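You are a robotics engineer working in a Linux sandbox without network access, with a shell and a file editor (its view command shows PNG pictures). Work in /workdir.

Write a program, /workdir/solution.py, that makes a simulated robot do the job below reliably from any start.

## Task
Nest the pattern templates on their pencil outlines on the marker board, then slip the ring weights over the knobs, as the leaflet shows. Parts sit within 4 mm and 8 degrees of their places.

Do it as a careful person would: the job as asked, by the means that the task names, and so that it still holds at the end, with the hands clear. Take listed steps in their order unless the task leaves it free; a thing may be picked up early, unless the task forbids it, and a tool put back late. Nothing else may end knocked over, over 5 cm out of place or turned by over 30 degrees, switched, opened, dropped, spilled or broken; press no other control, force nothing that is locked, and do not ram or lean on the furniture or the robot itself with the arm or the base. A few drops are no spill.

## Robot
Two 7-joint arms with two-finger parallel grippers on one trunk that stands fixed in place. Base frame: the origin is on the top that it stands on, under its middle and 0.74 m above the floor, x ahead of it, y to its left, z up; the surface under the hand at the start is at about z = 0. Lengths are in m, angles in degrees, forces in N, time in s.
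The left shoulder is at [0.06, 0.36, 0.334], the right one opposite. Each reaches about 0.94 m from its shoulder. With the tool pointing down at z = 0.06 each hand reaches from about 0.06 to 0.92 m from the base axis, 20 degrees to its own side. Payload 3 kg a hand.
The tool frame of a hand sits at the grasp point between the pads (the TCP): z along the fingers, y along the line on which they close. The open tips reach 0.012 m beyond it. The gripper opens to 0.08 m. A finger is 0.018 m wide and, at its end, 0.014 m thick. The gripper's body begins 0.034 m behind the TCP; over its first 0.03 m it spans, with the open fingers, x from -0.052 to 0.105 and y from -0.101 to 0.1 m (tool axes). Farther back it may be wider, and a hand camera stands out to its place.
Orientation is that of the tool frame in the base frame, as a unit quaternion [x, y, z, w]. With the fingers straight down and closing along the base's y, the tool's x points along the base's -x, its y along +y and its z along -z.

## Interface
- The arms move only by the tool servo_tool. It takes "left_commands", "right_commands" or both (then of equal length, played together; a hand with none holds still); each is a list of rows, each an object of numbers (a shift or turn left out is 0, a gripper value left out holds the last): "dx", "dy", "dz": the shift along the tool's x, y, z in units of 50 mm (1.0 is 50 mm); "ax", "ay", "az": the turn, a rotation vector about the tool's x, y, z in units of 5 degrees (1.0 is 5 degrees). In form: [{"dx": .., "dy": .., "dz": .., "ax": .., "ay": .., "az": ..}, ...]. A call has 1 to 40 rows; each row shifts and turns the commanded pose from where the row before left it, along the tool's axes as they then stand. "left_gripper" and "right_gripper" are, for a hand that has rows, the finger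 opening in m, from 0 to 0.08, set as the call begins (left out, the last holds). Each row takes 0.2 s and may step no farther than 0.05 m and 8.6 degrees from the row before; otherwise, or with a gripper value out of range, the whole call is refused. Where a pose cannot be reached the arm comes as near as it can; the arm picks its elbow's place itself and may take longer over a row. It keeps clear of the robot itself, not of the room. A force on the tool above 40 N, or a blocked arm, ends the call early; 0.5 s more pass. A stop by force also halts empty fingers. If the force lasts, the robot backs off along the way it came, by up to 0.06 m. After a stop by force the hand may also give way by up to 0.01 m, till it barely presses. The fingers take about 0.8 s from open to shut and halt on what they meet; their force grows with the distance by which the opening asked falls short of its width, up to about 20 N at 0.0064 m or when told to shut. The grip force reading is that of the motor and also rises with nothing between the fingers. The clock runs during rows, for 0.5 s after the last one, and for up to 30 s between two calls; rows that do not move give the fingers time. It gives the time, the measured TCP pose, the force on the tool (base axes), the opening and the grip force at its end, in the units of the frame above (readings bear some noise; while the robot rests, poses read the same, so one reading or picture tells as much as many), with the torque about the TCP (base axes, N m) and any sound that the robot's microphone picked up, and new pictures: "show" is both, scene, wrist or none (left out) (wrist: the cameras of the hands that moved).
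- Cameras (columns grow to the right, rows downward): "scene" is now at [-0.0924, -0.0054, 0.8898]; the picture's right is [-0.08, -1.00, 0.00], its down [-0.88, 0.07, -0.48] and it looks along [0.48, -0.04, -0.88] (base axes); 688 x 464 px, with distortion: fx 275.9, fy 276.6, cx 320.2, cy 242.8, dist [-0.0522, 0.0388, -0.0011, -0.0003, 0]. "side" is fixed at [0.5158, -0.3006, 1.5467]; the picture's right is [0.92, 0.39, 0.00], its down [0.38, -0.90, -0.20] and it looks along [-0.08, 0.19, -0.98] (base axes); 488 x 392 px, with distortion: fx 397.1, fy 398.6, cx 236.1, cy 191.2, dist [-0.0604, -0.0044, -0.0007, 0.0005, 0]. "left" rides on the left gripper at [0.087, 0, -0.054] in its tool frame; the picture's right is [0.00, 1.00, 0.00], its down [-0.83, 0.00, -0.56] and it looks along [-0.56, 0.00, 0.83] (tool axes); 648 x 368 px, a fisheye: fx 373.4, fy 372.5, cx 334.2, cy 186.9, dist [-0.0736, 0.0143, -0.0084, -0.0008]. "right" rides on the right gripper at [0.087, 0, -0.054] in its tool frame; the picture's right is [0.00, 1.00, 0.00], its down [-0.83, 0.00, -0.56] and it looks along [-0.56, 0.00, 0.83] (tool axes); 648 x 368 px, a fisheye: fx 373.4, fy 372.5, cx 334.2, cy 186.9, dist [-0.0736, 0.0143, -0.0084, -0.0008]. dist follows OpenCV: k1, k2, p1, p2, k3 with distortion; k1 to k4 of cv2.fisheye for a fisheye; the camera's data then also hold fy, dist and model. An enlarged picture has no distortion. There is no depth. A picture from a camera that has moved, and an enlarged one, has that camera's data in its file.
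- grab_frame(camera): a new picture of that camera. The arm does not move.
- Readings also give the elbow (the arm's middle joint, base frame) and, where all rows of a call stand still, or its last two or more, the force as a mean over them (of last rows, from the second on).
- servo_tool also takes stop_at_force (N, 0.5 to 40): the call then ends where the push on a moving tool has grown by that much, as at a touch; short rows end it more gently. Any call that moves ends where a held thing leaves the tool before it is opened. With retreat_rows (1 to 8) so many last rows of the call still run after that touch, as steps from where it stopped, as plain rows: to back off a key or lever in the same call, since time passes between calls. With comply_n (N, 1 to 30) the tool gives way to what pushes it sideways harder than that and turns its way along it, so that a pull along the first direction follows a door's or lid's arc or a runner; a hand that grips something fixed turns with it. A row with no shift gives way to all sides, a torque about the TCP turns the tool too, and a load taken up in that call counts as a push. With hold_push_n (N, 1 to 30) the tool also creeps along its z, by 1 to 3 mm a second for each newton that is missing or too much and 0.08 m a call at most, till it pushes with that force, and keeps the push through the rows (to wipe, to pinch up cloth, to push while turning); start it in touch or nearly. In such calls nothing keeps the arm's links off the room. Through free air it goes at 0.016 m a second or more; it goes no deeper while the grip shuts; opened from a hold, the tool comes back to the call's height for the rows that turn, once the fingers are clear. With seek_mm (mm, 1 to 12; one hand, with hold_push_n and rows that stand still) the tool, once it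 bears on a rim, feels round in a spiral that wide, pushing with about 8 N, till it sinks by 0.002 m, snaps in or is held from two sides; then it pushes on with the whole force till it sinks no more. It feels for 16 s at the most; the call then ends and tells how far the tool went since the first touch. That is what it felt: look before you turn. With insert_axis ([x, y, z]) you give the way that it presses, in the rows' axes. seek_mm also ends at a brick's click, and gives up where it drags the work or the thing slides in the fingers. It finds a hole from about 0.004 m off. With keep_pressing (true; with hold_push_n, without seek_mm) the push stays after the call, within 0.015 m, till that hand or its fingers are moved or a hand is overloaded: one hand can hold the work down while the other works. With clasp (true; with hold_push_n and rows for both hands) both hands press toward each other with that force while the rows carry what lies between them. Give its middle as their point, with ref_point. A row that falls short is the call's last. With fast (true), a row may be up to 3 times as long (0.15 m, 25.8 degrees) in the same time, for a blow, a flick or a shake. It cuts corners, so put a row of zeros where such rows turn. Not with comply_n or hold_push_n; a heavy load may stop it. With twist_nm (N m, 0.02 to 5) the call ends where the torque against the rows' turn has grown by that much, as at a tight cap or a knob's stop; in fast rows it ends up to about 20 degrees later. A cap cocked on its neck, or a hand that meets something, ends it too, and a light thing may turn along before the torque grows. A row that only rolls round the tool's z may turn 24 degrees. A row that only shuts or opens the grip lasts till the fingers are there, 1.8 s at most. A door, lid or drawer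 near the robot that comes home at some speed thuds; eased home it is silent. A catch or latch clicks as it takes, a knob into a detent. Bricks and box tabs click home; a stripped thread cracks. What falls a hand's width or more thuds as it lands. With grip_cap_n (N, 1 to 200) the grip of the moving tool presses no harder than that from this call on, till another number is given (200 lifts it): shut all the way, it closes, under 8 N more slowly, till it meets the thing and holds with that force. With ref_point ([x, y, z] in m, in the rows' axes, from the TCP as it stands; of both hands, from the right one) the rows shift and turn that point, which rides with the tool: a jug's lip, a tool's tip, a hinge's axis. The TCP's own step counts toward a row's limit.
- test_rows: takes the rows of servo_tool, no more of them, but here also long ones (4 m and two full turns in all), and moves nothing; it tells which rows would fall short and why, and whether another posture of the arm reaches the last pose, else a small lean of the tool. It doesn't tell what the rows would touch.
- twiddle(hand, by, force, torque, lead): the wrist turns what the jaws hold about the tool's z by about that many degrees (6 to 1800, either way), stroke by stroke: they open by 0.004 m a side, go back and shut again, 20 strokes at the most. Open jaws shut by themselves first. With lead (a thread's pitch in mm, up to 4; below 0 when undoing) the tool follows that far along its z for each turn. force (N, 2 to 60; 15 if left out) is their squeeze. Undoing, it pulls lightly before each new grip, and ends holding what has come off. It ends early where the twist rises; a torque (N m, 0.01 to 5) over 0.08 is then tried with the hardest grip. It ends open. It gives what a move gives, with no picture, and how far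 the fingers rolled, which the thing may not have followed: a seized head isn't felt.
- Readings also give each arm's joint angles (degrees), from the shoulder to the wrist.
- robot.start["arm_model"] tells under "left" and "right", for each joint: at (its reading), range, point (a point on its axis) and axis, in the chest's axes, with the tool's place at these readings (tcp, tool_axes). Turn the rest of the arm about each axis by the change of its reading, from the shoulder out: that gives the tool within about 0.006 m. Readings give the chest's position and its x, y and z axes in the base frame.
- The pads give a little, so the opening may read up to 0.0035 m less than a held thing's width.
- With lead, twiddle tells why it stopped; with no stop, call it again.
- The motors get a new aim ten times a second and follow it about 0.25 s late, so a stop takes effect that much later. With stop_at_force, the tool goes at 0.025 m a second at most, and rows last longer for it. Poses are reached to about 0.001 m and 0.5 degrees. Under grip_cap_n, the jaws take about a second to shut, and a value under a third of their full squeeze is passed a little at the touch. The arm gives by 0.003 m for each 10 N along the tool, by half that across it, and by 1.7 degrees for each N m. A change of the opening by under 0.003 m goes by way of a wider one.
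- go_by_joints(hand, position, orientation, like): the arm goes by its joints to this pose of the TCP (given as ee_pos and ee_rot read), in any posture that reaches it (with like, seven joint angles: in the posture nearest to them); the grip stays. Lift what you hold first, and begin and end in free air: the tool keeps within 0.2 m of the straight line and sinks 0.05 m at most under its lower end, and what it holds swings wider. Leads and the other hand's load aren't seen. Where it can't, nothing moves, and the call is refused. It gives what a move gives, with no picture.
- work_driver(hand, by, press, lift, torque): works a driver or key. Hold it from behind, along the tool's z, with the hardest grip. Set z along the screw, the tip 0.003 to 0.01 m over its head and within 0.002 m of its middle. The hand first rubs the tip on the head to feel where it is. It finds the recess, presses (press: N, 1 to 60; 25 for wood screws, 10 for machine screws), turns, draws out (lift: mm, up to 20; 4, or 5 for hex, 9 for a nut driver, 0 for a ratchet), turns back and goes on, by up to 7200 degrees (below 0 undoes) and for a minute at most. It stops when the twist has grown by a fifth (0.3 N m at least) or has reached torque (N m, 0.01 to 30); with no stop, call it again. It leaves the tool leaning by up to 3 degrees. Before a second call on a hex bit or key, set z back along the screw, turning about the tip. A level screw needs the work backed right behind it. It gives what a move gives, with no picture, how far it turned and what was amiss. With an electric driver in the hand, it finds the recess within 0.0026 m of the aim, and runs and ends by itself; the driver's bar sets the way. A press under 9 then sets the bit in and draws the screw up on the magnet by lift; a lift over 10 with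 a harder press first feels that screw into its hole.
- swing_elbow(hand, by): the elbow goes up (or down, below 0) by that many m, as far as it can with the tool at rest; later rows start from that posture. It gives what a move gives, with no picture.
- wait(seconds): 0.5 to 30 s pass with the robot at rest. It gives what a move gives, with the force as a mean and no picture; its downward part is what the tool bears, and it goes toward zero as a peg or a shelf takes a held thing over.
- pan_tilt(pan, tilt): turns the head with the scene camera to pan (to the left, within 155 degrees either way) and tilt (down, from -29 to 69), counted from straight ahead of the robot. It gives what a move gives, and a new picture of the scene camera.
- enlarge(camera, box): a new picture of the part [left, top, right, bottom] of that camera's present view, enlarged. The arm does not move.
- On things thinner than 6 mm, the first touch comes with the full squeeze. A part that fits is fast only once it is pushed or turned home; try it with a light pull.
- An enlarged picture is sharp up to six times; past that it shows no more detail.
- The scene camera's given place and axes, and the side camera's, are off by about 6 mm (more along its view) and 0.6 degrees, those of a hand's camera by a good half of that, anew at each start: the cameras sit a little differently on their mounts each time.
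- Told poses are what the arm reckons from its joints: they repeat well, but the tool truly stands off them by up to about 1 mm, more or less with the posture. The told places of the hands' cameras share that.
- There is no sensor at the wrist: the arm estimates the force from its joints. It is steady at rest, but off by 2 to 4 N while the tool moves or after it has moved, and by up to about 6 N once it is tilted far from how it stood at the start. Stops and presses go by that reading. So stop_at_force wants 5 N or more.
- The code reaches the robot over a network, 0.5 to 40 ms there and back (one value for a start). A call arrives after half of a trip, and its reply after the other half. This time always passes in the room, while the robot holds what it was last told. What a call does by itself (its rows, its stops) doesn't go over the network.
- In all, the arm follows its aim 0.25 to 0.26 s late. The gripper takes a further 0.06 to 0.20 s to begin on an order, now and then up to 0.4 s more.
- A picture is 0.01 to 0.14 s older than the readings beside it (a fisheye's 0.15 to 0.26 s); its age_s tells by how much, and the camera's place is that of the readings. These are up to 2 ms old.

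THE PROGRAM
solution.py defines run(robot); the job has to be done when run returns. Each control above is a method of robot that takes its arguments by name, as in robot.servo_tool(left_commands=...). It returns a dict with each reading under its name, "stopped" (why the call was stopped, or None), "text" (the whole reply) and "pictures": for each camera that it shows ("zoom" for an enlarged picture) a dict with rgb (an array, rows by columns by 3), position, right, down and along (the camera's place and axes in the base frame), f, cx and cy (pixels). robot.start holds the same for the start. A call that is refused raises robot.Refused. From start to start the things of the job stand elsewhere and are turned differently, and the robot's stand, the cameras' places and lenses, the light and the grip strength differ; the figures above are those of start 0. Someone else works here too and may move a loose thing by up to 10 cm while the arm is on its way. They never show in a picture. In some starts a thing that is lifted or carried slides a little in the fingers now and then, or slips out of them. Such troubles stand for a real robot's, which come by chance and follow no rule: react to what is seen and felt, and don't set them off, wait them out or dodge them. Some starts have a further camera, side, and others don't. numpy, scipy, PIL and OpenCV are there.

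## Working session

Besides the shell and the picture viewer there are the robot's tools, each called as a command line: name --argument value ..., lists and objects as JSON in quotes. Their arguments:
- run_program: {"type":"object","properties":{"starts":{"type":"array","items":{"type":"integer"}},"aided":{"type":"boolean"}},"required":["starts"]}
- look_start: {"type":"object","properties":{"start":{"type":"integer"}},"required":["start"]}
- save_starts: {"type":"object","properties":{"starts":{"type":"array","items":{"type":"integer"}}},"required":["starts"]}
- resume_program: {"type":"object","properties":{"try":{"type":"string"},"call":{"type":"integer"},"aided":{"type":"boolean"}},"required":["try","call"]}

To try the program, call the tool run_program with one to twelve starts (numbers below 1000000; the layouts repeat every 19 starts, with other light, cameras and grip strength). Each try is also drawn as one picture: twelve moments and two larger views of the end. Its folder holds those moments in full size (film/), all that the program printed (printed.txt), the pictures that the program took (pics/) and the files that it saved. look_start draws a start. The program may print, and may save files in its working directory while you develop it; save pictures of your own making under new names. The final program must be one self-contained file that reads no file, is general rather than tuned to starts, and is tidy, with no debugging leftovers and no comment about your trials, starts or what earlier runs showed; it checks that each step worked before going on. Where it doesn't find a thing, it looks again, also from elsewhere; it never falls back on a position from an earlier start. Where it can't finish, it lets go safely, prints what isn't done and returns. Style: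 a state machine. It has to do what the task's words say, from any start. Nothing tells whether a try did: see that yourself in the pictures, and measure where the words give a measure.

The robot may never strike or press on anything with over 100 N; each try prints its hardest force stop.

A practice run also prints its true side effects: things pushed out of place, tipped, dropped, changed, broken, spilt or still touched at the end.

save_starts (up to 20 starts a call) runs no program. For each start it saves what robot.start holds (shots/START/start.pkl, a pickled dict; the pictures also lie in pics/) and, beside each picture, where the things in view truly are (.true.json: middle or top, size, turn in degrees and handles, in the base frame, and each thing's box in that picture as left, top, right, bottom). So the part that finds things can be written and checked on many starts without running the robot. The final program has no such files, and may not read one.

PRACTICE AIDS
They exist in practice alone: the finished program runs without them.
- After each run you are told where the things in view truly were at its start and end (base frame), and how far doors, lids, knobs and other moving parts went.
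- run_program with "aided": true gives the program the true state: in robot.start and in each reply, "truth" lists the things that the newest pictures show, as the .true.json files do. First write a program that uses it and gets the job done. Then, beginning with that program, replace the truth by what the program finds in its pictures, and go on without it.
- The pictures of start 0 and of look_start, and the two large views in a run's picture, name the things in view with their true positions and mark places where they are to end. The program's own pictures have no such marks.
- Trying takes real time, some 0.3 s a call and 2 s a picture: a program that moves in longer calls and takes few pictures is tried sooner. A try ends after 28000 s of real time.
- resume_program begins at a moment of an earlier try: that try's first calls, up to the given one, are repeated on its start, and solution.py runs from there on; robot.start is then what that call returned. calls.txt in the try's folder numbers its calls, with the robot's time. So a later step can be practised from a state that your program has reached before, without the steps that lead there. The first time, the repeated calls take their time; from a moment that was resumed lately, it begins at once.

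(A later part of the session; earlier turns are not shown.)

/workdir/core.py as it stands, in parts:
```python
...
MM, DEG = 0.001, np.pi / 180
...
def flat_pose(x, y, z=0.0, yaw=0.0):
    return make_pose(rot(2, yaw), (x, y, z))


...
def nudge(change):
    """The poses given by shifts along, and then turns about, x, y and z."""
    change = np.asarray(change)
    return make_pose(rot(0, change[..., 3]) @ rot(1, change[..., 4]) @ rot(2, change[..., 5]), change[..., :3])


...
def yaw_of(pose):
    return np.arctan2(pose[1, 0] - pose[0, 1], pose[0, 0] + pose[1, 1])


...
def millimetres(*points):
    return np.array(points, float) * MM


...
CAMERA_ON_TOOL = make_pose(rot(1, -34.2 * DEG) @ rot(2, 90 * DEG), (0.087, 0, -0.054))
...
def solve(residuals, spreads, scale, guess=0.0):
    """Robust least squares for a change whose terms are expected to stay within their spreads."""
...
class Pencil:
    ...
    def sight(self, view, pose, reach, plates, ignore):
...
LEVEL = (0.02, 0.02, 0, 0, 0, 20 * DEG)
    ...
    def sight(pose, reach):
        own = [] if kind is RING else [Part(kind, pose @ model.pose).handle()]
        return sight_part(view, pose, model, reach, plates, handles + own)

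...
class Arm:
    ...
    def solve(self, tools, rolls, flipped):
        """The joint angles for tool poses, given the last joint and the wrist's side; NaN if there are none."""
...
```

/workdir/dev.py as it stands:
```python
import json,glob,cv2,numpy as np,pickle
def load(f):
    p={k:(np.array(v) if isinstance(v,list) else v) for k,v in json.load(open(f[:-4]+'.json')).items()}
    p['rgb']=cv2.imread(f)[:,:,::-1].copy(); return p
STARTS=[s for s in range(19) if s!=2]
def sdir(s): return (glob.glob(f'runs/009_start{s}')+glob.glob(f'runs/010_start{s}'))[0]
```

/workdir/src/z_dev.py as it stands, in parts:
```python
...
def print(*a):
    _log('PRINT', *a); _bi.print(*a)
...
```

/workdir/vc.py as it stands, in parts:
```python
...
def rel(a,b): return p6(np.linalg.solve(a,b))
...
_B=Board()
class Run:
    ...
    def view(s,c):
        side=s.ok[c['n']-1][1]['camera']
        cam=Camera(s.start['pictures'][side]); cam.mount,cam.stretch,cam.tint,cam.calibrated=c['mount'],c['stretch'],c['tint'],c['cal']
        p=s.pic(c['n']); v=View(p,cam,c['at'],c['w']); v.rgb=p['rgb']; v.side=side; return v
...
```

```bash
cd /workdir && sed -n 94,180p src/d_job.py && sed -n 300,440p src/d_job.py && sed -n 528,606p src/d_job.py && sed -n 700,748p src/d_job.py
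```

```text
class Job:
    """Each state has a method of the same name, which returns the next state or raises Trouble."""

    def __init__(self, robot):
        self.robot = robot
        self.arms = left, right = Arm(robot, "left"), Arm(robot, "right")
        left.other, right.other = right, left
        self.board, self.room = Board(), None
        self.loose, self.unexplained = [], []
        self.plan, self.held, self.gripped_width = None, None, None
        self.parked = set()
        self.inspected = True
        self.setbacks = self.moves_aside = self.replans = 0
        self.random = np.random.default_rng(0)

    def run(self):
        state, steps = State.RAISE_HANDS, 0
        while state is not State.DONE:
            steps += 1
            if steps == MOST_STEPS:
                state = State.LET_GO
            try:
                state = getattr(self, state.name.lower())()
            except (Trouble, self.robot.Refused, ValueError, cv2.error) as trouble:
                print(f"{state.name}: {trouble}")
                self.setbacks += 1
                onward = State.RECOVER if self.setbacks <= MOST_SETBACKS_IN_A_ROW else State.LET_GO
                state = {State.LET_GO: State.WITHDRAW, State.WITHDRAW: State.DONE}.get(state, onward)
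        missing = [f"{slot.kind.name} (step {slot.step})" for slot in self.open_slots()]
        print("Not done: " + ", ".join(missing) if missing else
              "All parts are in place." if self.inspected else "Not done: the last check of the board")

    # ---- states: getting to know the table

    def raise_hands(self):
        for arm in self.arms:
            if arm.tool[2, 3] < 0.4:
                arm.servo((raised(arm.tool, 0.42 - arm.tool[2, 3]), 0.04))
        for arm in sorted(self.arms, key=lambda a: -abs(a.tool[1, 3])):
            tool = self.lookouts([arm.shoulder[1] * 0.83])[0]
            toward = (arm.shoulder - tool[:3, 3]) @ tool[:3, :3]
            arm.go(arm.solve(tool, -arm.mirror * np.arctan2(toward[1], toward[0]), False))
            arm.parking = arm.posture
        self.parked = set(self.arms)
        return State.SURVEY

    def survey(self):
        for arm in sorted(self.arms, key=lambda a: a.tool[2, 3]):
            self.park(arm)
        views = [arm.look() for arm in self.arms]
        top = TopView(views, (0.35, 0), 0.9, 4 * MM)
        table, half_size = find_table(top)
        free = top.inside(apply(table, at_height(rectangle(*half_size), 0)))
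        self.locate_board(top, free)
        free &= ~top.inside(self.board.outline())
        leaflet = find_leaflet(views, top, table, free)
        free &= ~top.inside(apply(leaflet, at_height(LEAFLET_FOOT, 0)))
        self.room = Room(table, half_size, leaflet, find_trays(views, top, free))
        self.furnish()
        return State.FIND_PARTS if all(arm.camera.calibrated for arm in self.arms) else State.CALIBRATE

    def calibrate(self):
        arm = next(arm for arm in self.arms if not arm.camera.calibrated)
        arm.camera.mount, arm.camera.stretch = np.eye(4), np.ones(2)
        views, poses = [], []
        for turn, lean, distance in ((0, 30, 0.32), (-80, 10, 0.2), (80, 10, 0.2), (170, 10, 0.2)):
            self.view_board(arm, arm.mirror * turn * DEG, lean * DEG, distance)
            views.append(arm.look(self.board.outline(1.15)))
            pose, support = self.board.seek(views[-1], [self.board.pose])
            if support < 0.5:
                raise Trouble("the board's outlines are not clear")
            poses.append(pose)
        self.board.pose, error = self.board.calibrate(views, poses)
        if error > 0.6 * MM:
            raise Trouble(f"the views of the {arm.side} camera do not agree")
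        arm.camera.calibrated = True
        return State.SURVEY if arm.other.camera.calibrated else State.CALIBRATE

    def find_parts(self):
        self.loose = [part for part in self.loose if not part.toppled]
        for arm in self.arms:
            self.scan(arm, own_side=True)
        self.weed_out()
        return State.EXAMINE if self.setbacks else State.CHOOSE

        self.check_grip()
        return State.CARRY

    def carry(self):
        plan, arm, kind = self.plan, self.plan.arm, self.plan.part.kind
        self.furnish(without=plan.part)
        arm.hoist()
        self.check_grip()
        places = np.array(self.spare_places(plan.part) if plan.goal is None else [plan.goal]).reshape(-1, 1, 4, 4)
        goals = (places @ make_pose(rot(2, YAWS[::len(YAWS) // kind.symmetry]))).reshape(-1, 4, 4)
        for grip in [np.linalg.inv(self.held)] + ([] if plan.slot else [plan.grip]):
            tools = goals @ grip
            costs, postures = arm.best_postures(self.room, tools, kind.grip_width + FINGER_ROOM, arm.droop(tools))
            if np.isfinite(costs).any():
                break
        else:
            raise Trouble(f"the {kind.name} cannot be set down as it is held")
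        best = np.argmin(costs + 0.3 * np.linalg.norm(postures - arm.posture, axis=1))
        plan.goal = goals[best]
        if plan.slot:
            plan.slot.pose = np.linalg.solve(self.board.pose, plan.goal)
        self.travel(arm, postures[best])
        self.check_grip()
        return State.SET_DOWN if plan.slot else State.SET_ASIDE

    def set_aside(self):
        arm = self.plan.arm
        down = raised(arm.tool, (self.plan.goal - arm.tool @ self.held)[2, 3])
        arm.ease((raised(down, 0.01), 0.005), (raised(down, -MM), 0.002))
        return State.RELEASE

    def set_down(self):
        """Bring the part over its place by sight and lower it; it is lifted again if it does not go in."""
        arm, kind = self.plan.arm, self.plan.part.kind
        rim = FLAP.height - FLAP.thickness if kind is RING else FLAP.thickness
        for attempt in range(3):
            aim = self.sight_load(doubtful=attempt > 0) @ np.linalg.inv(self.held)
            top = raised(aim, arm.tool[2, 3] - aim[2, 3])
            if difference(top, arm.tool)[1] > 8 * DEG:
                return State.CARRY
            arm.servo((top, 0.004), (raised(aim, rim + 6 * MM), 0.005), stop_at_force=TOUCH_FORCE)
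            aim = arm.made_good(aim)
            arm.ease((raised(aim, rim + 2 * MM), 0.002), (raised(aim, 0.4 * MM), 0.002))
            if self.settle():
                return State.RELEASE
            arm.servo((raised(arm.tool, top[2, 3] - arm.tool[2, 3]), 0.006))
        raise Trouble(f"the {kind.name} does not go into its place")

    def release(self):
        arm, part, slot = self.plan.arm, self.plan.part, self.plan.slot
        part.pose = self.plan.goal @ np.linalg.inv(part.slant())
        arm.set_fingers(part.kind.grip_width + FINGER_ROOM)
        self.hold(None)
        arm.servo((raised(arm.tool, lift_from(part.pose)), 0.012))
        if slot:
            view = arm.look(part.surroundings(0.06))
            slot.seat = slot.pose
            self.loose.remove(part)
            self.inspected &= any((other.kind is RING) == (slot.kind is RING) for other in self.open_slots())
            if not self.check_seat(view, self.sight_board(view), slot, 2.2 * MM):
                raise Trouble(f"the {part.kind.name} does not sit in its place")
            self.setbacks = self.moves_aside = 0
        return State.CHOOSE

    def inspect(self):
        arm = self.plan.arm if self.plan else self.arms[0]
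        self.furnish()
        self.view_board(arm, 0, 30 * DEG, 0.32)
        arm.set_fingers(WIDE_OPEN)
        view = arm.look(self.board.outline(1.1))
        board = self.sight_board(view)
        room_needed = any(slot.kind is not RING for slot in self.open_slots())
        tolerance = (3 if not room_needed else 2.2 if self.setbacks < 3 else 1.5) * MM
        out = self.check_seats(view, board, tolerance)
        if out:
            raise Trouble(f"the {out[0].kind.name} is out of its place")
        self.inspected = True
        return State.CHOOSE

    # ---- states: setbacks and the end

    def recover(self):
        if self.room is None:
            return State.RAISE_HANDS
        self.inspected = len(self.open_slots()) == len(self.board.slots)
        for arm in self.arms:
            arm.rest(1.0)
            holding = len(arm.load) and arm.width > self.plan.part.kind.grip_width / 2
            if len(arm.load) and not holding:
                arm.set_fingers(self.plan.part.kind.grip_width + FINGER_ROOM)
                self.loose.remove(self.plan.part)
                self.hold(None)
            if arm.tool[2, 3] < CARRY_Z + 0.015:
                arm.ease((raised(arm.tool, CARRY_Z + 0.025 - arm.tool[2, 3]), 0.008))
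        if self.held is None:
            return State.SURVEY
        self.plan.slot = self.plan.goal = None
        return State.CARRY

    def let_go(self):
        for arm in self.arms:
            if len(arm.load):
                arm.ease((raised(arm.tool, -(arm.tool @ self.held)[2, 3]), 0.003))
                arm.set_fingers(self.plan.part.kind.grip_width + FINGER_ROOM)
                self.hold(None)
            if arm.tool[2, 3] < CARRY_Z:
                arm.servo((raised(arm.tool, CARRY_Z), 0.012))
        return State.WITHDRAW

    def withdraw(self):
        if self.room:
            self.furnish()
            for arm in sorted(self.arms, key=lambda a: a.tool[2, 3]):
                self.park(arm)
        return State.DONE

    # ---- looking

    def locate_board(self, top, on_table):
        """Make sure that the board is where it was, or else find it and which way round it lies."""
        board = self.board
        for known in (True, False)[board.pose is None:]:
            guess = board.pose if known else find_board(top, on_table, begun=self.plan is not None)
            arm = min(self.arms, key=lambda a: np.linalg.norm(a.tool[:3, 3] - guess[:3, 3]))
            view = arm.look(apply(guess, at_height(1.2 * BOARD_OUTSIDE, 0)))
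            pose, support = board.seek(view, [guess] if known else [guess, guess @ HALF_TURN])
            if support < 0.6 and self.plan:
                frame, frame_support = board.track_frame(view, guess)
                if frame_support > 0.7:
                    pose, support = frame, frame_support
                    self.check_seats(view, pose, 2.2 * MM)
            if support > 0.4:
                pose = flat_pose(*view.onto_level(pose[:3, 3], 0), yaw_of(pose))
                board.pose = guess if known and difference(pose, guess)[0] < 6 * MM and self.setbacks < 2 else pose
                return
        raise Trouble("the board's outlines are not clear")

    def scan(self, arm, own_side):
        """Bring the list of loose parts up to date with what an arm's camera shows."""
        view, room = arm.look(), self.room
        level = 8 * MM
        seen = fit_silhouettes((*part.silhouettes, silhouette), part.kind, part.pose[None])
        return replace(seen, certainty=SURE) if seen.certainty > least_fit else None

    def sight_board(self, view, others=()):
        pose, support = self.board.track(view, self.board.pose, STEADY, COARSE[1:], others)
        if support < 0.8:
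            pose, support = best_of([(pose, support), self.board.track(view, pose, STEADY, COARSE, others)])
        if support < 0.4 or difference(pose, self.board.pose)[0] > 8 * MM:
            raise Trouble("the board is not where it was")
        self.board.pose = flat_pose(*view.onto_level(pose[:3, 3], 0), yaw_of(pose))
        return pose

    def view_load(self):
        """A view of the held part and its place; the part as it is seen there, and whether it has slid."""
        arm, kind = self.plan.arm, self.plan.part.kind
        self.check_grip()
        view = arm.look(np.vstack([Part(kind, arm.tool @ self.held).surroundings(0.015),
                                   Part(kind, self.plan.goal).surroundings(0.05)]))
        seen, support = track_part(view, Part(kind, view.tool @ self.held), GRIPPED, FINE)
        in_sight = support > (0.7 if kind.radius > SMALL_PART or arm.width < self.gripped_width - 0.25 * MM else 0.35)
        return view, Part(kind, seen), not in_sight or kind.misfit(seen, view.tool @ self.held) > 1.8 * MM

    def sight_place(self, view, load):
        return self.sight_board(view, [load]) @ self.board.target(self.plan.slot)

    def sight_load(self, doubtful):
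        """Measure how the part sits in the fingers; gives the pose of its place."""
        view, part, slid = self.view_load()
        if (slid or doubtful) and part.kind.radius > SMALL_PART:
            part.pose, support = seek_part(view, Part(part.kind, view.tool @ self.held), SLID)
            slid = support < 0.72
        if slid:
            raise Trouble(f"the {part.kind.name} has shifted in the fingers")
        self.hold(np.linalg.solve(view.tool, part.pose))
        return self.sight_place(view, part)

    def settle(self):
        """Tell whether the lowered part has gone in; a template is then edged onto its outline."""
        arm, kind = self.plan.arm, self.plan.part.kind
        self.check_grip()
        if (arm.tool @ self.held - self.plan.goal)[2, 3] > (10 if kind is RING else 2.2) * MM:
            return False
        if kind is RING:
            return True
        view, part, slid = self.view_load()
        if slid:
            return False
        goal = self.sight_place(view, part)
        for tolerance in np.linspace(0.6, 1.0, 8) * MM:
            if kind.misfit(arm.tool @ self.held, goal) < tolerance:
                break
            aim = arm.made_good(goal @ np.linalg.inv(self.held), 0.7)
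            arm.servo((raised(aim, arm.commanded[2, 3] - aim[2, 3]), 0.002))
        return True

    def check_seat(self, view, board, slot, tolerance):
        """Measure the part in a slot; the slot counts as open again unless it sits within the tolerance."""
        part, slot.seat = Part(slot.kind, board @ slot.seat), None
        others = self.board.parts(board)
        part.pose, support = best_of(track_part(view, part, LEVEL, reaches, others) for reaches in (FINE, FINE[-1:]))
        seat, place = np.linalg.solve(board, part.pose), self.board.target(slot) if slot.kind is RING else slot.pose
        if (support > (0.45 if slot.kind is RING else 0.75) and face_share(view, part, others) > 0.75
                and slot.kind.misfit(seat, place) < tolerance):
            slot.seat = seat
        return slot.seat is not None

    def check_seats(self, view, board, tolerance):
        """Gives the filled slots that are found open; a ring on such a slot's template has to be set again too."""
        out = [slot for slot in self.board.slots
               if slot.seat is not None and not self.check_seat(view, board, slot, tolerance)]
        for slot, below in product(self.board.slots, out):
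            if slot.kind is RING and difference(slot.pose, below.pose)[0] < 0.01:
                slot.seat = None
        return out

    # ---- planning and moving

    def open_slots(self):
        return [slot for slot in self.board.slots if slot.seat is None]
        except (Trouble, self.robot.Refused):
            arm.unreached = [posture] + arm.unreached[:3]
            raise

    def visit(self, arm, tools, penalties):
        """Go to the best of these tool poses, if one is free."""
        self.park(arm.other)
        costs, postures = arm.best_postures(self.room, tools, WIDE_OPEN)
        if np.isfinite(costs).any():
            self.travel(arm, postures[np.argmin(costs + penalties)])
        return np.isfinite(costs).any()

    def view_point(self, target, distance):
        """Aim the nearer camera at a point from a new side; gives its arm, or None if no view is free."""
        arm = min(self.arms, key=lambda a: abs(a.shoulder[1] - target[1]))
        tools = viewpoints(target, distance, YAWS[::3], np.array([0, 15, 30]) * DEG)
        novelty = np.linalg.norm((tools - arm.tool) @ CAMERA_ON_TOOL[:, 2], axis=1)
        return arm if self.visit(arm, tools, 2 * self.random.random(len(tools)) + 3 * ramp(novelty, 0.6, 0)) else None

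    def view_board(self, arm, turn, lean, distance):
        """Aim a camera at the board, about so far turned from facing its own shoulder, and so leaning."""
        middle = self.board.pose[:3, 3]
        yaw = np.arctan2(*(arm.shoulder - middle)[1::-1]) + turn
        changes = np.array([0, -10, 10, -20, 20]) * DEG
        penalties = 4 * np.add.outer(np.abs(changes), np.abs(changes)).ravel()
        if not self.visit(arm, viewpoints(middle, distance, yaw + 2 * changes, lean + changes), penalties):
            raise Trouble("no view of the board is free")

    def lookouts(self, sideways):
        shift = 0.01 * min(self.setbacks, 3) * self.random.uniform(-1, 1)
        return np.vstack([viewpoints((0.44 + shift, y, 0), 0.535, [np.pi], [21 * DEG]) for y in sideways])

    def park(self, arm):
        """Take an arm up to its own side of the board, where its camera overlooks that half of the table."""
        if arm not in self.parked:
            spreads = np.arange(0.38, 0.2, -0.02)
            tools = self.lookouts(self.room.table[1, 3] + np.sign(arm.shoulder[1]) * spreads)
            costs, postures = arm.best_postures(self.room, tools, WIDE_OPEN)
            if not np.isfinite(costs).any():
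                raise Trouble(f"the {arm.side} arm has no room to withdraw")
            for waypoint in arm.path(self.room, postures[np.argmin(costs - 10 * spreads)], self.random):
                arm.go(waypoint)
            arm.set_fingers(WIDE_OPEN)
            arm.parking = arm.posture
            self.parked.add(arm)


def run(robot):
    Job(robot).run()
```

```bash
cd /workdir && for d in runs/030_* runs/031_* runs/033_*; do echo $d; grep -h "CAL " $d/log.txt | cut -c1-200; done; cat src/z_dev.py
```

```text
runs/030_start20017
[ 22    32s r  66 c   9]     CAL [341.35 -89.36  -0.  ] [ -0.    -0.   -89.81] err 0.04 mount [3.26 2.13 3.34] [ 0.49  0.19 -0.35] [-0.2  -0.31]
[ 36    53s r  85 c   9]     CAL [341.89 -89.63   0.  ] [ -0.     0.   -90.24] err 0.05 mount [-1.89  1.97 -1.62] [-0.05 -0.39  0.25] [0.13 0.22]
runs/030_start30001
[ 22    33s r  43 c  11]     CAL [334.03  10.49   0.  ] [ -0.     0.   165.26] err 0.07 mount [ 1.94 -1.27  6.56] [0.31 0.06 0.08] [-0.08  0.04]
[ 36    54s r  59 c  12]     CAL [334.11  10.53  -0.  ] [ -0.    -0.   165.53] err 0.05 mount [-0.97 -0.04  1.51] [ 0.46  0.3  -0.12] [-0.07 -0.16]
runs/030_start30002
[ 22    31s r  36 c   8]     CAL [354.91 -90.09   0.  ] [ -0.     0.   -90.03] err 0.05 mount [ 0.13 -2.04 12.39] [-0.24  0.1   0.  ] [0.07 0.06]
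[ 36    52s r  56 c   9]     CAL [354.1  -89.79  -0.  ] [ -0.   -0.  -90.2] err 0.05 mount [-1.47 -0.04 -7.45] [ 0.35 -0.02 -0.06] [-0.09 -0.18]
runs/030_start30003
[ 22    32s r  50 c   8]     CAL [304.81  60.04  -0.  ] [ -0.     0.   -90.43] err 0.07 mount [0.36 0.65 3.45] [-0.04 -0.06  0.44] [-0.1 -0.1]
[ 36    54s r  72 c   9]     CAL [304.95  60.86  -0.  ] [ -0.     0.   -90.08] err 0.05 mount [-2.36 -0.88 -7.07] [-0.06 -0.52  0.2 ] [-0.05 -0.1 ]
runs/030_start30004
[ 22    34s r  45 c  11]     CAL [343.15 -91.     0.  ] [ -0.    -0.   -90.05] err 0.05 mount [-0.96  4.44  6.93] [-0.26  0.04 -0.53] [-0.15 -0.22]
[ 36    56s r  63 c  12]     CAL [342.79 -91.95  -0.  ] [ -0.    -0.   -90.69] err 0.06 mount [-4.38  0.98  0.17] [ 0.22 -0.24 -0.28] [-0.   -0.04]
runs/030_start30005
[ 22    33s r  40 c   8]     CAL [330.77 -76.79   0.  ] [-0.   -0.    2.68] err 0.04 mount [-1.56  1.45 -5.05] [-0.29 -0.21  0.21] [-0.09 -0.19]
[ 36    56s r  60 c   9]     CAL [329.83 -76.97  -0.  ] [-0.   -0.    2.63] err 0.07 mount [-3.21  0.79 -3.74] [ 0.04 -0.07  0.24] [-0.06 -0.11]
runs/030_start30006
[ 22    32s r  42 c   8]     CAL [330.45 159.35  -0.  ] [ -0.     0.   -92.97] err 0.07 mount [ 6.24 -1.69  1.42] [-0.12 -0.23  0.85] [-0.1   0.01]
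[ 36    55s r  60 c   9]     CAL [330.69 158.93   0.  ] [ -0.    -0.   -92.07] err 0.05 mount [-0.46 -2.74 -2.98] [ 0.14  0.09 -0.1 ] [-0.04  0.04]
runs/030_start30007
[ 22    33s r  56 c   9]     CAL [344.63 106.35   0.  ] [ -0.    -0.   -92.61] err 0.06 mount [ 5.03 -1.27 -0.91] [-0.33  0.03 -0.23] [-0.07  0.06]
[ 36    55s r  79 c   9]     CAL [344.63 106.52   0.  ] [ -0.   -0.  -92.4] err 0.04 mount [ 0.03 -1.11 -5.55] [ 0.02 -0.   -0.12] [0.03 0.06]
runs/030_start30008
[ 22    31s r  61 c   9]     CAL [336.49 166.33  -0.  ] [ -0.    -0.   -92.14] err 0.05 mount [ 4.17 -2.58 -3.58] [ 0.04  0.3  -0.04] [-0.02 -0.05]
[ 36    53s r  80 c   9]     CAL [337.6  165.82   0.  ] [ -0.    -0.   -92.69] err 0.06 mount [1.54 3.41 3.43] [ 0.11 -0.38  0.6 ] [0.14 0.19]
runs/030_start30009
[ 22    32s r  40 c   9]     CAL [361.04 -85.9    0.  ] [ -0.     0.   -88.03] err 0.05 mount [-3.13 -1.39  2.53] [ 0.03  0.68 -0.73] [-0.02 -0.07]
[ 36    53s r  59 c   9]     CAL [360.69 -86.67   0.  ] [ -0.    -0.   -88.41] err 0.05 mount [-4.   -1.09 -2.66] [-0.21  0.34  0.13] [-0.06 -0.02]
runs/030_start30010
[ 22    34s r  46 c  12]     CAL [295.2  153.49   0.  ] [ -0.   -0.  -89.7] err 0.06 mount [ 0.32 -0.87 -3.95] [-0.3  -0.07 -0.5 ] [-0.1  -0.19]
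[ 36    56s r  64 c  12]     CAL [295.09 153.71   0.  ] [ -0.    -0.   -90.22] err 0.06 mount [-0.24  1.87  1.17] [ 0.22 -0.19  0.51] [ 0.03 -0.01]
runs/030_start30011
[ 22    34s r  44 c  11]     CAL [341.05 -90.     0.  ] [ -0.    -0.   -90.38] err 0.05 mount [-1.07 -0.4   6.63] [-0.31 -0.06  0.39] [0.04 0.03]
[ 36    56s r  63 c  12]     CAL [341.47 -89.74  -0.  ] [ -0.    -0.   -90.03] err 0.05 mount [ 2.97  1.76 -6.31] [-0.13 -0.38  0.15] [-0.01  0.01]
runs/031_start30012
[ 22    30s r  37 c   8]     CAL [249.76 154.37  -0.  ] [-0.   -0.   -6.44] err 0.05 mount [-1.21  2.67  1.23] [ 0.35  0.03 -0.28] [-0.09 -0.08]
[ 36    51s r  52 c   8]     CAL [249.86 154.49   0.  ] [-0.   -0.   -6.42] err 0.05 mount [-2.03 -2.6   2.23] [ 0.09  0.15 -0.57] [-0.08 -0.01]
runs/031_start30013
[ 22    32s r  39 c   8]     CAL [381.25 -96.44   0.  ] [ -0.     0.   -89.73] err 0.06 mount [-0.73  1.68 -5.09] [-0.27 -0.25 -0.17] [-0.    0.03]
[ 36    53s r  55 c   8]     CAL [381.59 -96.33  -0.  ] [ -0.     0.   -89.87] err 0.05 mount [ 2.53 -2.51  1.8 ] [ 0.1   0.15 -0.13] [-0.11 -0.18]
runs/031_start30014
[ 22    31s r  37 c   8]     CAL [353.   -94.76  -0.  ] [ -0.     0.   -87.42] err 0.05 mount [-1.84  1.98 -7.56] [ 0.02 -0.15 -0.23] [-0.17 -0.32]
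[ 36    52s r  54 c   8]     CAL [353.34 -94.82  -0.  ] [ -0.     0.   -87.32] err 0.05 mount [-1.6  -0.78  9.7 ] [-0.05  0.26 -0.3 ] [-0.02 -0.02]
runs/031_start30015
[ 22    34s r  74 c  11]     CAL [364.69 -93.61   0.  ] [  0.    -0.   -89.27] err 0.06 mount [-1.66  0.6   0.76] [-0.3  -0.32  0.21] [0.09 0.13]
[ 36    55s r  91 c  12]     CAL [365.12 -92.98   0.  ] [ -0.    -0.   -89.04] err 0.05 mount [0.5  1.53 2.84] [-0.13  0.13 -0.3 ] [0.13 0.13]
runs/031_start30016
[ 22    32s r  35 c   9]     CAL [369.76 -86.96   0.  ] [ -0.  -0. -89.] err 0.04 mount [-1.01 -0.48  2.65] [-0.02  0.27  0.18] [-0.01 -0.08]
[ 36    53s r  51 c   9]     CAL [369.91 -87.18  -0.  ] [ -0.    -0.   -88.93] err 0.04 mount [-6.23 -1.64  7.47] [ 0.12  0.04 -0.6 ] [-0.07 -0.08]
runs/031_start30017
[ 22    32s r  55 c   9]     CAL [282.75  -4.25   0.  ] [ -0.     0.   176.21] err 0.04 mount [ 1.89 -0.09 -1.34] [-0.05  0.17 -0.4 ] [0.06 0.13]
[ 37    55s r  72 c  10]     CAL [282.65  -3.84  -0.  ] [ -0.    -0.   175.77] err 0.05 mount [-1.52 -2.59  0.85] [ 0.28 -0.19  0.02] [-0.05 -0.09]
runs/031_start30018
[ 22    31s r  34 c   8]     CAL [305.01 -89.92   0.  ] [ -0.    -0.   -90.25] err 0.04 mount [-0.19  0.71  0.11] [ 0.08 -0.19  0.51] [ 0.04 -0.05]
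[ 36    53s r  52 c   8]     CAL [305.5 -89.6   0. ] [  0.     0.   -89.41] err 0.07 mount [ 0.41 -2.02 -4.52] [-0.11  0.1  -0.23] [0.12 0.29]
runs/031_start30019
[ 22    33s r  70 c  11]     CAL [310.54 110.77   0.  ] [ -0.    -0.   174.14] err 0.09 mount [ 4.28  3.01 -0.4 ] [-0.39 -0.09  1.35] [0.1  0.08]
[ 36    55s r  86 c  11]     CAL [311.45 110.64   0.  ] [ -0.    -0.   175.45] err 0.07 mount [ 0.66 -2.47 -7.47] [-0.28 -0.24  0.32] [0.03 0.09]
runs/031_start30020
[ 22    30s r  36 c   8]     CAL [333.5   10.38  -0.  ] [  0.    -0.   165.19] err 0.05 mount [-0.67 -0.05  1.57] [-0.05 -0.22  0.23] [-0.02 -0.01]
[ 36    51s r  51 c   8]     CAL [334.36  11.22   0.  ] [ -0.    -0.   165.36] err 0.05 mount [-0.52 -3.24  3.24] [ 0.17  0.19 -0.11] [0.   0.04]
runs/031_start30021
[ 22    31s r  31 c   8]     CAL [355.45 -89.91  -0.  ] [  0.    -0.   -89.59] err 0.05 mount [ 0.43  0.09 -6.21] [-0.3   0.22 -0.31] [-0.07 -0.1 ]
[ 36    52s r  49 c   8]     CAL [354.98 -90.23  -0.  ] [ -0.    -0.   -90.01] err 0.06 mount [-0.37 -2.4  -3.8 ] [-0.05  0.25  0.13] [-0.01 -0.03]
runs/031_start30022
[ 22    34s r  67 c  11]     CAL [304.74  60.46  -0.  ] [ -0.    -0.   -90.33] err 0.06 mount [2.78 1.52 2.37] [0.08 0.06 0.23] [-0.21 -0.33]
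[ 36    56s r  82 c  12]     CAL [304.81  59.86   0.  ] [ -0.    -0.   -89.79] err 0.05 mount [-1.74  1.22 -0.45] [-0.43  0.03 -0.26] [0.12 0.24]
runs/031_start30023
[ 22    31s r  32 c   8]     CAL [343.63 -91.76  -0.  ] [  0.    -0.   -91.26] err 0.06 mount [-0.37 -1.19  3.51] [-0.07 -0.23  0.32] [ 0.   -0.17]
[ 36    52s r  49 c   9]     CAL [343.26 -91.85   0.  ] [  0.     0.   -90.49] err 0.06 mount [-0.45  3.26  3.31] [ 0.21  0.04 -0.18] [0.07 0.08]
runs/033_start30030
[ 22    35s r  38 c  10]     CAL [342.04 -89.65  -0.  ] [ -0.    -0.   -90.37] err 0.07 mount [2.9  2.49 6.43] [ 0.47 -0.17  0.33] [-0.07 -0.23]
[ 36    56s r  55 c  11]     CAL [341.97 -90.56   0.  ] [ -0.    -0.   -91.81] err 0.09 mount [ 2.13 -0.33 -7.53] [-0.2  -0.36  1.47] [0.14 0.04]
# ---- DEV HOOKS
import pickle as _pickle, time as _time, traceback as _tb, builtins as _bi, sys as _sys
np.set_printoptions(precision=2, suppress=True, linewidth=200)
_D = dict(n=0, t0=_time.time(), rec=[], cases=[], t=0, log=None, save=True)
def _log(*a):
    _bi.print(f"[{_D['n']:3d} {_D['t']:5.0f}s r{_time.time()-_D['t0']:4.0f} c{_time.process_time():4.0f}]", *a, file=_D['log'], flush=True)
def print(*a):
    _log('PRINT', *a); _bi.print(*a)
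def _p6(T):
    return f"{T[:3,3]*1000} {np.degrees(Rotation.from_matrix(T[:3,:3]).as_euler('ZYX'))[::-1]}"
def _rel(a, b): return _p6(np.linalg.solve(a, b))
class _Spy:
    def __init__(s, robot): s.r = robot; s.start = robot.start; s.Refused = robot.Refused
    def __getattr__(s, name):
        def f(**k):
            try: r = getattr(s.r, name)(**k)
            except s.Refused as e:
                _D['rec'].append((name, k, str(e))); _log('REFUSED', name, e, *((np.array(k['position']) * 1000, np.round(k['like'])) if 'like' in k else ())); raise
            _D['n'] += 1; _D['t'] = r.get('t', _D['t'])
            _D['rec'].append((name, k, {a: ({c: {x: y for x, y in p.items() if x != 'rgb'} for c, p in b.items()} if a == 'pictures' else b) for a, b in r.items()}))
            ex = [l for l in r['text'].split('\n') if not l.startswith(('left_', 'right_', 'chest', 't:', 'head', 'left joints', 'right joints', 'truth', 'stops so', 'stopped'))]
            if name != 'enlarge' and (ex or r['stopped']): _log('   ', name, r['stopped'], ex)
            if name == 'go_by_joints':
                h = k['hand']; _log('    go', h, np.array(k['position']) * 1000, np.round(k['like']), 'dq', np.abs(np.array(r[h + '_joint angles']) - k['like']).max().round(1))
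            return r
        return f
_vi = View.__init__
def _vinit(s, picture, camera, at, w):
    _vi(s, picture, camera, at, w); s.n, s.w, s.cal = _D['n'], w, camera.calibrated
View.__init__ = _vinit
def _case(v, what, *a):
    _D['cases'].append(dict(what=what, at=v.tool[:3, 3], n=v.n, w=v.w, cal=v.cal, mount=v.camera.mount, stretch=v.camera.stretch, tint=v.camera.tint, state=_D.get('state'), args=a))
def _ps(parts): return [(p.kind.name, p.pose) for p in parts]
_sk = seek_part
def seek_part(view, part, spreads, others=()):
    _D['inseek'] = True; pose, sup = _sk(view, part, spreads, others); _D['inseek'] = False
    _case(view, 'seek', _ps([part])[0], spreads, _ps(others), pose, sup)
    _log(f'    SEEK v{view.n} sup {sup:.2f} d', _rel(part.pose, pose))
    return pose, sup
_tp = track_part
def track_part(view, part, spreads, reaches, others=()):
    pose, sup = _tp(view, part, spreads, reaches, others)
    if not _D.get('inseek'):
        _case(view, 'part', _ps([part])[0], spreads, reaches, _ps(others), pose, sup); _D.setdefault('sups', []).append(round(float(sup), 2))
        if spreads == GRIPPED: _log(f'    load v{view.n} sup {sup:.2f} d', _rel(part.pose, pose))
    return pose, sup
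_ms = Job.measure
def _meas(s, view, part, least):
    _D['sups'] = []; p = _ms(s, view, part, least)
    _log(f'    measure v{view.n} {part.kind.name}', _D['sups'][:2], f"face {_D.pop('face', -1):.2f}", max(_D['sups'][2:], default=''), 'NONE' if p is None else f'c {p.certainty:.2f} d ' + _rel(part.pose, p.pose) + ' at ' + _p6(p.pose)); return p
Job.measure = _meas
_bt = Board.track
def _btrack(s, view, pose, spreads, reaches, others=()):
    p, sup = _bt(s, view, pose, spreads, reaches, others)
    _case(view, 'board', pose, spreads, reaches, _ps(others), [x.seat for x in s.slots], p, sup)
    _log(f'    board v{view.n} sup {sup:.2f} d', _rel(pose, p))
    return p, sup
Board.track = _btrack
_bc = Board.calibrate
def _bcal(s, views, poses):
    p, e = _bc(s, views, poses); _log('    CAL', _p6(p), f'err {e*1000:.2f} mount', _p6(views[0].camera.mount), (views[0].camera.stretch - 1) * 100); return p, e
Board.calibrate = _bcal
_rg = recognise
def recognise(view, kinds, middle, radius, others=()):
    sc, p = _rg(view, kinds, middle, radius, others)
    _case(view, 'rec', [k.name for k in kinds], middle, radius, _ps(others))
    _log(f'    recognise v{view.n}', kinds[0].colour, middle * 1000, f'{sc:.2f}', p and (p.kind.name, _p6(p.pose))); return sc, p
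_sl = Job.sight_place
def _sload(s, v, part):
    g = _sl(s, v, part); _D['goal'] = g; _log('    LOAD vs goal', _rel(g, part.pose), f'misfit {part.kind.misfit(g, part.pose)*1000:.2f} w {s.plan.arm.width*1000:.1f} F', _D['rec'][-2][2][s.plan.arm.side + '_force'][2]); return g
Job.sight_place = _sload
_se = Job.settle
def _settle(s):
    n = _D['n']; r = _se(s); _log('    SETTLE', r, _D['n'] - n, _rel(_D['goal'], s.plan.arm.tool @ s.held), f'h {(s.plan.arm.tool @ s.held - s.plan.goal)[2, 3]*1000:.1f}'); return r
Job.settle = _settle
_fs = face_share
def face_share(*a):
    _D['face'] = r = _fs(*a); return r
_cs = Job.check_seat
def _cseat(s, view, board, slot, tol):
    _D['sups'] = []; ok = _cs(s, view, board, slot, tol)
    _log('    SEAT', slot.kind.name, _D['sups'], f"face {_D.pop('face', -1):.2f}", ok and (_rel(slot.pose, slot.seat) + f' misfit {slot.kind.misfit(slot.pose, slot.seat)*1000:.2f}')); return ok
Job.check_seat = _cseat
_ca = Arm.check_arrival
def _carr(s, reply, goal):
    _ca(s, reply, goal)
    if difference(s.tool, goal)[0] > 0.001 or difference(s.tool, goal)[1] > 0.6 * DEG: _log('    arrival', _rel(goal, s.tool))
Arm.check_arrival = _carr
def _wrap(st):
    f = getattr(Job, st.name.lower())
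    def g(s):
        _D['state'] = st.name; _log(st.name); r = f(s)
        if st is State.CHOOSE and r is State.APPROACH:
            p = s.plan; _log(f'  PLAN {p.part.kind.name} {p.arm.side} cost {p.cost:.2f} lean {np.degrees(np.arcsin(p.grip[2,0])):.0f}', 'from', p.part.pose[:3, 3] * 1000, 'to', p.goal[:2, 3] * 1000, 'slot' if p.slot else 'DRAG' if p.by_bore else 'SPARE', np.degrees(p.posture).round())
        if st is State.SURVEY: _log('  board', _p6(s.board.pose), 'leaflet', _p6(s.room.leaflet), 'table', s.room.table_outline()[0] * 1000, len(s.room.trays))
        if st is State.FIND_PARTS: _log('  LOOSE', len(s.loose), sorted(p.kind.name[:4] for p in s.loose))
        return r
    setattr(Job, st.name.lower(), g)
for _s in State:
    if _s is not State.DONE: _wrap(_s)
def run(robot):
    _D['log'] = open('log.txt', 'w') if _D['save'] else _sys.stdout
    try: Job(_Spy(robot)).run()
    except Exception: print(_tb.format_exc())
    if _D['save']:
        st = dict(robot.start); st['pictures'] = {k: v for k, v in st['pictures'].items() if k in ('left', 'right')}
        _pickle.dump((st, _D['rec'], _D['cases']), open('rec.pkl', 'wb'))
_fsil = fit_silhouettes
def fit_silhouettes(sil, kind, guesses):
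    p = _fsil(sil, kind, guesses)
    for x in sil: _case(x.view, 'rec', 'sil', kind.name, p.pose, [y.view.n for y in sil])
    _log(f'    measure SIL {[x.view.n for x in sil]} {kind.name}', [round(float(x.overlap(p)), 2) for x in sil], (p.pose @ (0, 0, .015, 1))[:3] * 1000, f'tilt {tilt_of(p.pose)/DEG:.0f} head {np.degrees(np.arctan2(p.pose[1,2], p.pose[0,2])):.0f}')
    return p
```

```bash
cd /workdir && cat vc.py && cat ed.py && ls runs/033_start30030 && ls shots | head -50 | tr '\n' ' ' && grep -n "def look" -A22 src/c_motion.py
```

```text
# vision cases: load & draw
import sys,pickle,glob,os
import core
from core import *
from dev import load
np.set_printoptions(precision=2,suppress=True,linewidth=170)
KN={k.name:k for ks in KINDS.values() for k in ks}
def p6(T): return np.r_[T[:3,3]*1000,np.degrees(Rotation.from_matrix(T[:3,:3]).as_euler('ZYX'))[::-1]]
def rel(a,b): return p6(np.linalg.solve(a,b))
def P(x): return Part(KN[x[0]],x[1])
_B=Board()
class Run:
    def __init__(s,d):
        s.d=d if os.path.exists(d) else 'runs/'+d.replace('_','_start'); s.start,s.rec,s.cases=pickle.load(open(s.d+'/rec.pkl','rb'))
        s.ok=[r for r in s.rec if not isinstance(r[2],str)]
        ns=[i+1 for i,r in enumerate(s.ok) if r[0]=='enlarge']
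        s.files=dict(zip(ns,sorted(glob.glob(s.d+'/pics/*_zoom.png'),key=lambda f:int(os.path.basename(f).split('_')[0]))))
    def pic(s,n): return load(s.files[n])
    def view(s,c):
        side=s.ok[c['n']-1][1]['camera']
        cam=Camera(s.start['pictures'][side]); cam.mount,cam.stretch,cam.tint,cam.calibrated=c['mount'],c['stretch'],c['tint'],c['cal']
        p=s.pic(c['n']); v=View(p,cam,c['at'],c['w']); v.rgb=p['rgb']; v.side=side; return v
LAST={}
_tr=core.track
def _track(view,pose,sight,spreads,reaches):
    def s2(p,r):
        LAST['s']=x=sight(p,r); return x
    r=_tr(view,pose,s2,spreads,reaches); LAST["p"]=r[0]; return r
core.track=_track
def draw(v,pose,im=None,S=2,outl=None):
    pose=LAST["p"]
    if im is None: im=cv2.resize(v.rgb[:,:,::-1],None,fx=S,fy=S,interpolation=cv2.INTER_CUBIC); m=cv2.resize(v.clear,None,fx=S,fy=S); cv2.drawContours(im,cv2.findContours(m,cv2.RETR_LIST,1)[0],-1,(255,0,255),1)
    s=LAST['s']; e=s.errors(v,pose)
    for u,x in zip((v.project(apply(pose,s.points))+.5)*S-.5,e):
        cv2.circle(im,tuple(np.round(u*16).astype(int)),28,(0,255,0) if abs(x)<max(.0006,1.2*v.pixel_size) else (0,0,255),-1,cv2.LINE_AA,4)
    if outl is not None: cv2.polylines(im,[np.round(((v.project(outl)+.5)*S-.5)*16).astype(np.int32)],True,(255,255,0),1,cv2.LINE_AA,4)
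    return im
def redo(R,c,v=None):
    v=v or R.view(c); a=c['args']
    if c['what']=='board':
        for sl,x in zip(_B.slots,a[4]): sl.seat=x
        return v,*_B.track(v,a[0],a[1],a[2],[P(x) for x in a[3]])
    if c['what']=='seek':
        p,s=seek_part(v,P(a[0]),a[1],[P(x) for x in a[2]]); track_part(v,Part(KN[a[0][0]],p),GRIPPED,FINE[-1:]); return v,p,s
    if c['what']=='part': return v,*track_part(v,P(a[0]),a[1],a[2],[P(x) for x in a[3]])
def montage(ims,cols,w,out='/tmp/a.png'):
    ims=[cv2.resize(i,(w,w),interpolation=cv2.INTER_AREA) for i in ims]
    while len(ims)%cols: ims.append(ims[0]*0)
    cv2.imwrite(out,np.vstack([np.hstack(ims[i:i+cols]) for i in range(0,len(ims),cols)]))
if __name__=='__main__':
    ims=[]
    for a in sys.argv[1:]:
        if '_' in a: R=Run(a); continue
        n=int(a); im=None; best={}
        for c in R.cases:
            if c['n']==n and c['what']!='rec':
                key=(c['args'][0][0],tuple(np.round(c['args'][0][1][:2,3],2)) if c['state']=='INSPECT' else 0) if c['what']!='board' else 0
                if key not in best or c['args'][-1]>best[key]['args'][-1]: best[key]=c
        for c in best.values():
            v,p,sup=redo(R,c); print(n,c['what'],round(sup,2),len(LAST['s'].points),LAST['s'].sought,p6(p))
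            im=draw(v,p,im,outl=Part(KN[c['args'][0][0]],p).plate() if c['what']!='board' else None)
        if im is None: im=cv2.resize(R.pic(n)['rgb'][:,:,::-1],None,fx=2,fy=2)
        cv2.putText(im,f'{R.d[5:]} {n}',(5,40),0,1.2,(0,0,255),2); ims.append(im)
    k=len(ims); cols=1 if k==1 else 2 if k<=4 else 3 if k<=9 else 4
    montage(ims,cols,{1:700,2:500,3:400,4:320}[cols])
def sub(f,*pairs):
    p='/workdir/src/'+{'a':'a_model','b':'b_vision','c':'c_motion','d':'d_job','z':'z_dev'}[f]+'.py'; s=open(p).read()
    for a,b in zip(pairs[::2],pairs[1::2]):
        assert s.count(a)==1,(s.count(a),a)
        s=s.replace(a,b)
    open(p,'w').write(s)
def between(f,a,b,new):
    p='/workdir/src/'+{'a':'a_model','b':'b_vision','c':'c_motion','d':'d_job','z':'z_dev'}[f]+'.py'; s=open(p).read()
    assert s.count(a)==1,(s.count(a),a)
    i=s.index(a); j=s.index(b,i) if b else len(s)
    open(p,'w').write(s[:i]+new+s[j:])
calls.txt
film
film.png
log.txt
pics
printed.txt
rec.pkl
solution.py
0 1 10 11 12 13 14 15 16 17 18 3 4 5 6 7 8 9 415:    def look(self, points=None):
416-        """Come to rest and take an enlarged picture of these points, or a wide one."""
417-        self.rest()
418-        camera = self.camera
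419-        box = (camera.wide_box() if points is None else
420-               camera.box_around(apply(np.linalg.inv(self.tool @ CAMERA_ON_TOOL @ camera.mount), points)))
421-        picture = self.robot.enlarge(camera=self.side, box=box)["pictures"]["zoom"]
422-        return View(picture, camera, self.tool[:3, 3], self.width)
```

```bash
cd /workdir && cat > /tmp/sups.py <<'E'
import pickle,glob,collections,numpy as np
for pat in ('030','031','033'):
    best=collections.defaultdict(list)
    for d in sorted(glob.glob(f'runs/{pat}_*')):
        st,rec,cases=pickle.load(open(d+'/rec.pkl','rb'))
        by=collections.defaultdict(list)
        for c in cases:
            if c['what']=='board': by[(c['state'],c['n'])].append(c['args'][-1])
        for (s,n),v in by.items(): best[s].append(max(v))
    for s,v in best.items(): print(pat,s,len(v),np.percentile(v,[0,1,5,25,50]).round(2), (np.array(v)<0.8).sum())
E
python3 /tmp/sups.py
```

```text
030 SURVEY 43 [0.77 0.81 0.88 0.94 0.98] 1
030 CALIBRATE 96 [0.83 0.83 0.87 0.95 0.96] 0
030 SET_DOWN 329 [0.63 0.73 0.81 0.9  0.95] 13
030 RELEASE 193 [0.66 0.76 0.82 0.89 0.94] 6
030 INSPECT 45 [0.88 0.88 0.9  0.92 0.94] 0
031 SURVEY 27 [0.59 0.67 0.93 0.97 0.99] 1
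031 CALIBRATE 96 [0.8  0.9  0.93 0.95 0.96] 0
031 SET_DOWN 326 [0.62 0.72 0.81 0.89 0.95] 13
031 RELEASE 192 [0.65 0.76 0.83 0.9  0.94] 5
031 INSPECT 29 [0.92 0.92 0.92 0.93 0.94] 0
033 SURVEY 6 [0.8  0.81 0.82 0.87 0.92] 0
033 CALIBRATE 8 [0.88 0.88 0.88 0.94 0.96] 0
033 SET_DOWN 37 [0.12 0.16 0.24 0.74 0.9 ] 11
033 RELEASE 17 [0.59 0.62 0.76 0.86 0.89] 1
033 INSPECT 4 [0.33 0.34 0.39 0.64 0.84] 2
```

```bash
cd /workdir && ls shots/1/pics && python3 -c "
import json;d=json.load(open('shots/10/pics/000_scene.true.json'));print(str(d)[:1500])"
```

```text
000_left.json
000_left.png
000_left.true.json
000_right.json
000_right.png
000_right.true.json
000_scene.json
000_scene.png
000_scene.true.json
000_side.json
000_side.png
000_side.true.json
{'time_s': 0.0, 'things': [{'name': 'marker board', 'centre': [0.342, -0.09, 0.007], 'size': [0.3, 0.252, 0.013], 'yaw': -90.0, 'tilt': 0, 'foot_top_z': [0.0, 0.013], 'box': [223, 162, 359, 262]}, {'name': 'pocket flap template', 'centre': [0.266, 0.319, 0.021], 'size': [0.135, 0.059, 0.03], 'yaw': -89.0, 'tilt': 0, 'foot_top_z': [0.006, 0.036], 'box': [194, 119, 225, 145]}, {'name': 'pocket flap template', 'centre': [0.268, 0.165, 0.021], 'size': [0.135, 0.059, 0.03], 'yaw': 91.0, 'tilt': 0, 'foot_top_z': [0.006, 0.036], 'box': [207, 147, 241, 176]}, {'name': 'diamond gusset template', 'centre': [0.387, -0.352, 0.021], 'size': [0.054, 0.054, 0.03], 'yaw': 78.0, 'tilt': 0, 'foot_top_z': [0.006, 0.036], 'box': [339, 259, 362, 279]}, {'name': 'vent gusset template', 'centre': [0.283, -0.287, 0.021], 'size': [0.027, 0.052, 0.03], 'yaw': -60.0, 'tilt': 0, 'foot_top_z': [0.006, 0.036], 'box': [291, 255, 307, 274]}, {'name': 'vent gusset template', 'centre': [0.208, -0.637, 0.015], 'size': [0.027, 0.052, 0.03], 'yaw': 121.0, 'tilt': 0, 'foot_top_z':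 [0.0, 0.03], 'box': [318, 387, 339, 408]}, {'name': 'pocket flap template', 'centre': [0.352, 0.321, 0.021], 'size': [0.135, 0.059, 0.03], 'yaw': 91.0, 'tilt': 0, 'foot_top_z': [0.006, 0.036], 'box': [219, 115, 251, 140]}, {'name': 'pocket flap template', 'centre': [0.355, 0.167, 0.021], 'size': [0.135, 0.059, 0.03], 'yaw': -89.0, 'tilt': 0, 'foot_top_z': [0.006, 0.036], 'box': [241, 137, 275, 166]}, {'name': 'cuff template', 'centre': 
```

```bash
cd /workdir && cat > tcal2.py <<'E'
from vc import *
import json
def truth(n):
    for f in glob.glob(f'shots/{n%19}/pics/*.true.json'):
        for t in json.load(open(f))['things']:
            if t['name']=='marker board': return t
def cal(views,poses,sight,wts):
    camera=views[0].camera; camera.mount,camera.stretch=np.eye(4),np.ones(2)
    board,mount,stretch=flat_pose(*poses[0][:2,3],0,yaw_of(poses[0])),camera.mount,camera.stretch
    def errors(change):
        camera.mount,camera.stretch=mount@nudge(change),stretch*(1+change[12:])
        return np.concatenate([w*s.errors(v,board@nudge(change[6:12])) for v,s,w in zip(views,sight,wts)])
    for scale in millimetres(50,1,0.4):
        change=solve(errors,np.r_[[0.01]*3,[DEG]*3,LEVEL,0.003,0.003],scale); e=np.median(np.abs(errors(change)))
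        board,mount,stretch=board@nudge(change[6:12]),camera.mount,camera.stretch
    per=[np.median(np.abs(s.errors(v,board)))*1000 for v,s in zip(views,sight)]
    return board,mount,stretch,per
rows=[]
for d in sorted(glob.glob('runs/03[013]_*')):
    R=Run(d); n=int(d.split('start')[1]); t=truth(n)
    best={}
    for c in R.cases:
        if c['what']=='board' and c['state'] in('SURVEY','CALIBRATE') and c['n']<50:
            if c['n'] not in best or c['args'][-1]>best[c['n']]['args'][-1]: best[c['n']]=c
    for side in('left','right'):
        cs=[c for c in best.values() if R.ok[c['n']-1][1]['camera']==side]
        near=[c for c in cs if c['state']=='CALIBRATE']; far=[c for c in cs if c['state']=='SURVEY'][:1]
        if not far: continue
        for sl in _B.slots: sl.seat=None
        cs=near+far; vs=[R.view(c) for c in cs]; ps=[c['args'][-2] for c in cs]
        ss=[_B.pencil.sight(v,p,1.2*MM,(),()) for v,p in zip(vs,ps)]
        cam=vs[0].camera
        for v in vs: v.camera=cam
        out=[]
        for wts in([1,1,1,1,0],[1,1,1,1,1],[1,1,1,1,.3]):
            b,m,s,per=cal(vs,ps,ss,wts)
            T=CAMERA_ON_TOOL@m@np.linalg.inv(CAMERA_ON_TOOL)
            out.append((b,T,per))
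        y=[((yaw_of(b)/DEG-t['yaw']+90)%180-90) for b,_,_ in out]
        print(n,side,len(ss[-1].points),len(ss[1].points),'yaw',np.array(y),'per',np.array(out[0][2]),np.array(out[1][2]),'dT',rel(out[0][1],out[1][1]),rel(out[0][1],out[2][1]),flush=True)
        rows.append(np.r_[y,rel(out[0][1],out[1][1]),rel(out[0][1],out[2][1])])
print(np.sqrt((np.array(rows)**2).mean(0)))
E
time python3 tcal2.py
```

```text
Traceback (most recent call last):
  File "/workdir/tcal2.py", line 29, in <module>
    for sl in _B.slots: sl.seat=None
              ^^
NameError: name '_B' is not defined

real	0m0.461s
user	0m0.528s
sys	0m0.053s
```

```bash
cd /workdir && sed -i 's/^import json/import json\nfrom vc import _B/' tcal2.py && time python3 tcal2.py
```

```text
20017 right 408 378 yaw [-0.24  0.03  0.02] per [0.05 0.03 0.05 0.06 1.13] [0.09 0.05 0.08 0.08 0.06] dT [-0.43 -0.04  0.57  0.05  0.01 -0.27] [-0.33  0.03  0.42  0.08  0.01 -0.24]
30001 left 408 361 yaw [0.26 0.18 0.17] per [0.06 0.08 0.07 0.05 0.66] [0.07 0.07 0.09 0.06 0.06] dT [-0.26  0.08  0.12  0.02  0.07  0.07] [-0.24  0.05  0.22 -0.    0.04  0.09]
30002 right 408 381 yaw [-0.2   0.    0.01] per [0.05 0.04 0.07 0.06 0.76] [0.06 0.06 0.08 0.06 0.05] dT [ 0.15  0.22 -0.27  0.14  0.01 -0.16] [ 0.1   0.17 -0.19  0.13  0.01 -0.17]Traceback (most recent call last):
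  File "/workdir/tcal2.py", line 40, in <module>
    y=[((yaw_of(b)/DEG-t['yaw']+90)%180-90) for b,_,_ in out]
                       ~^^^^^^^
TypeError: 'NoneType' object is not subscriptable

real	0m1.590s
user	0m1.660s
sys	0m0.096s
```

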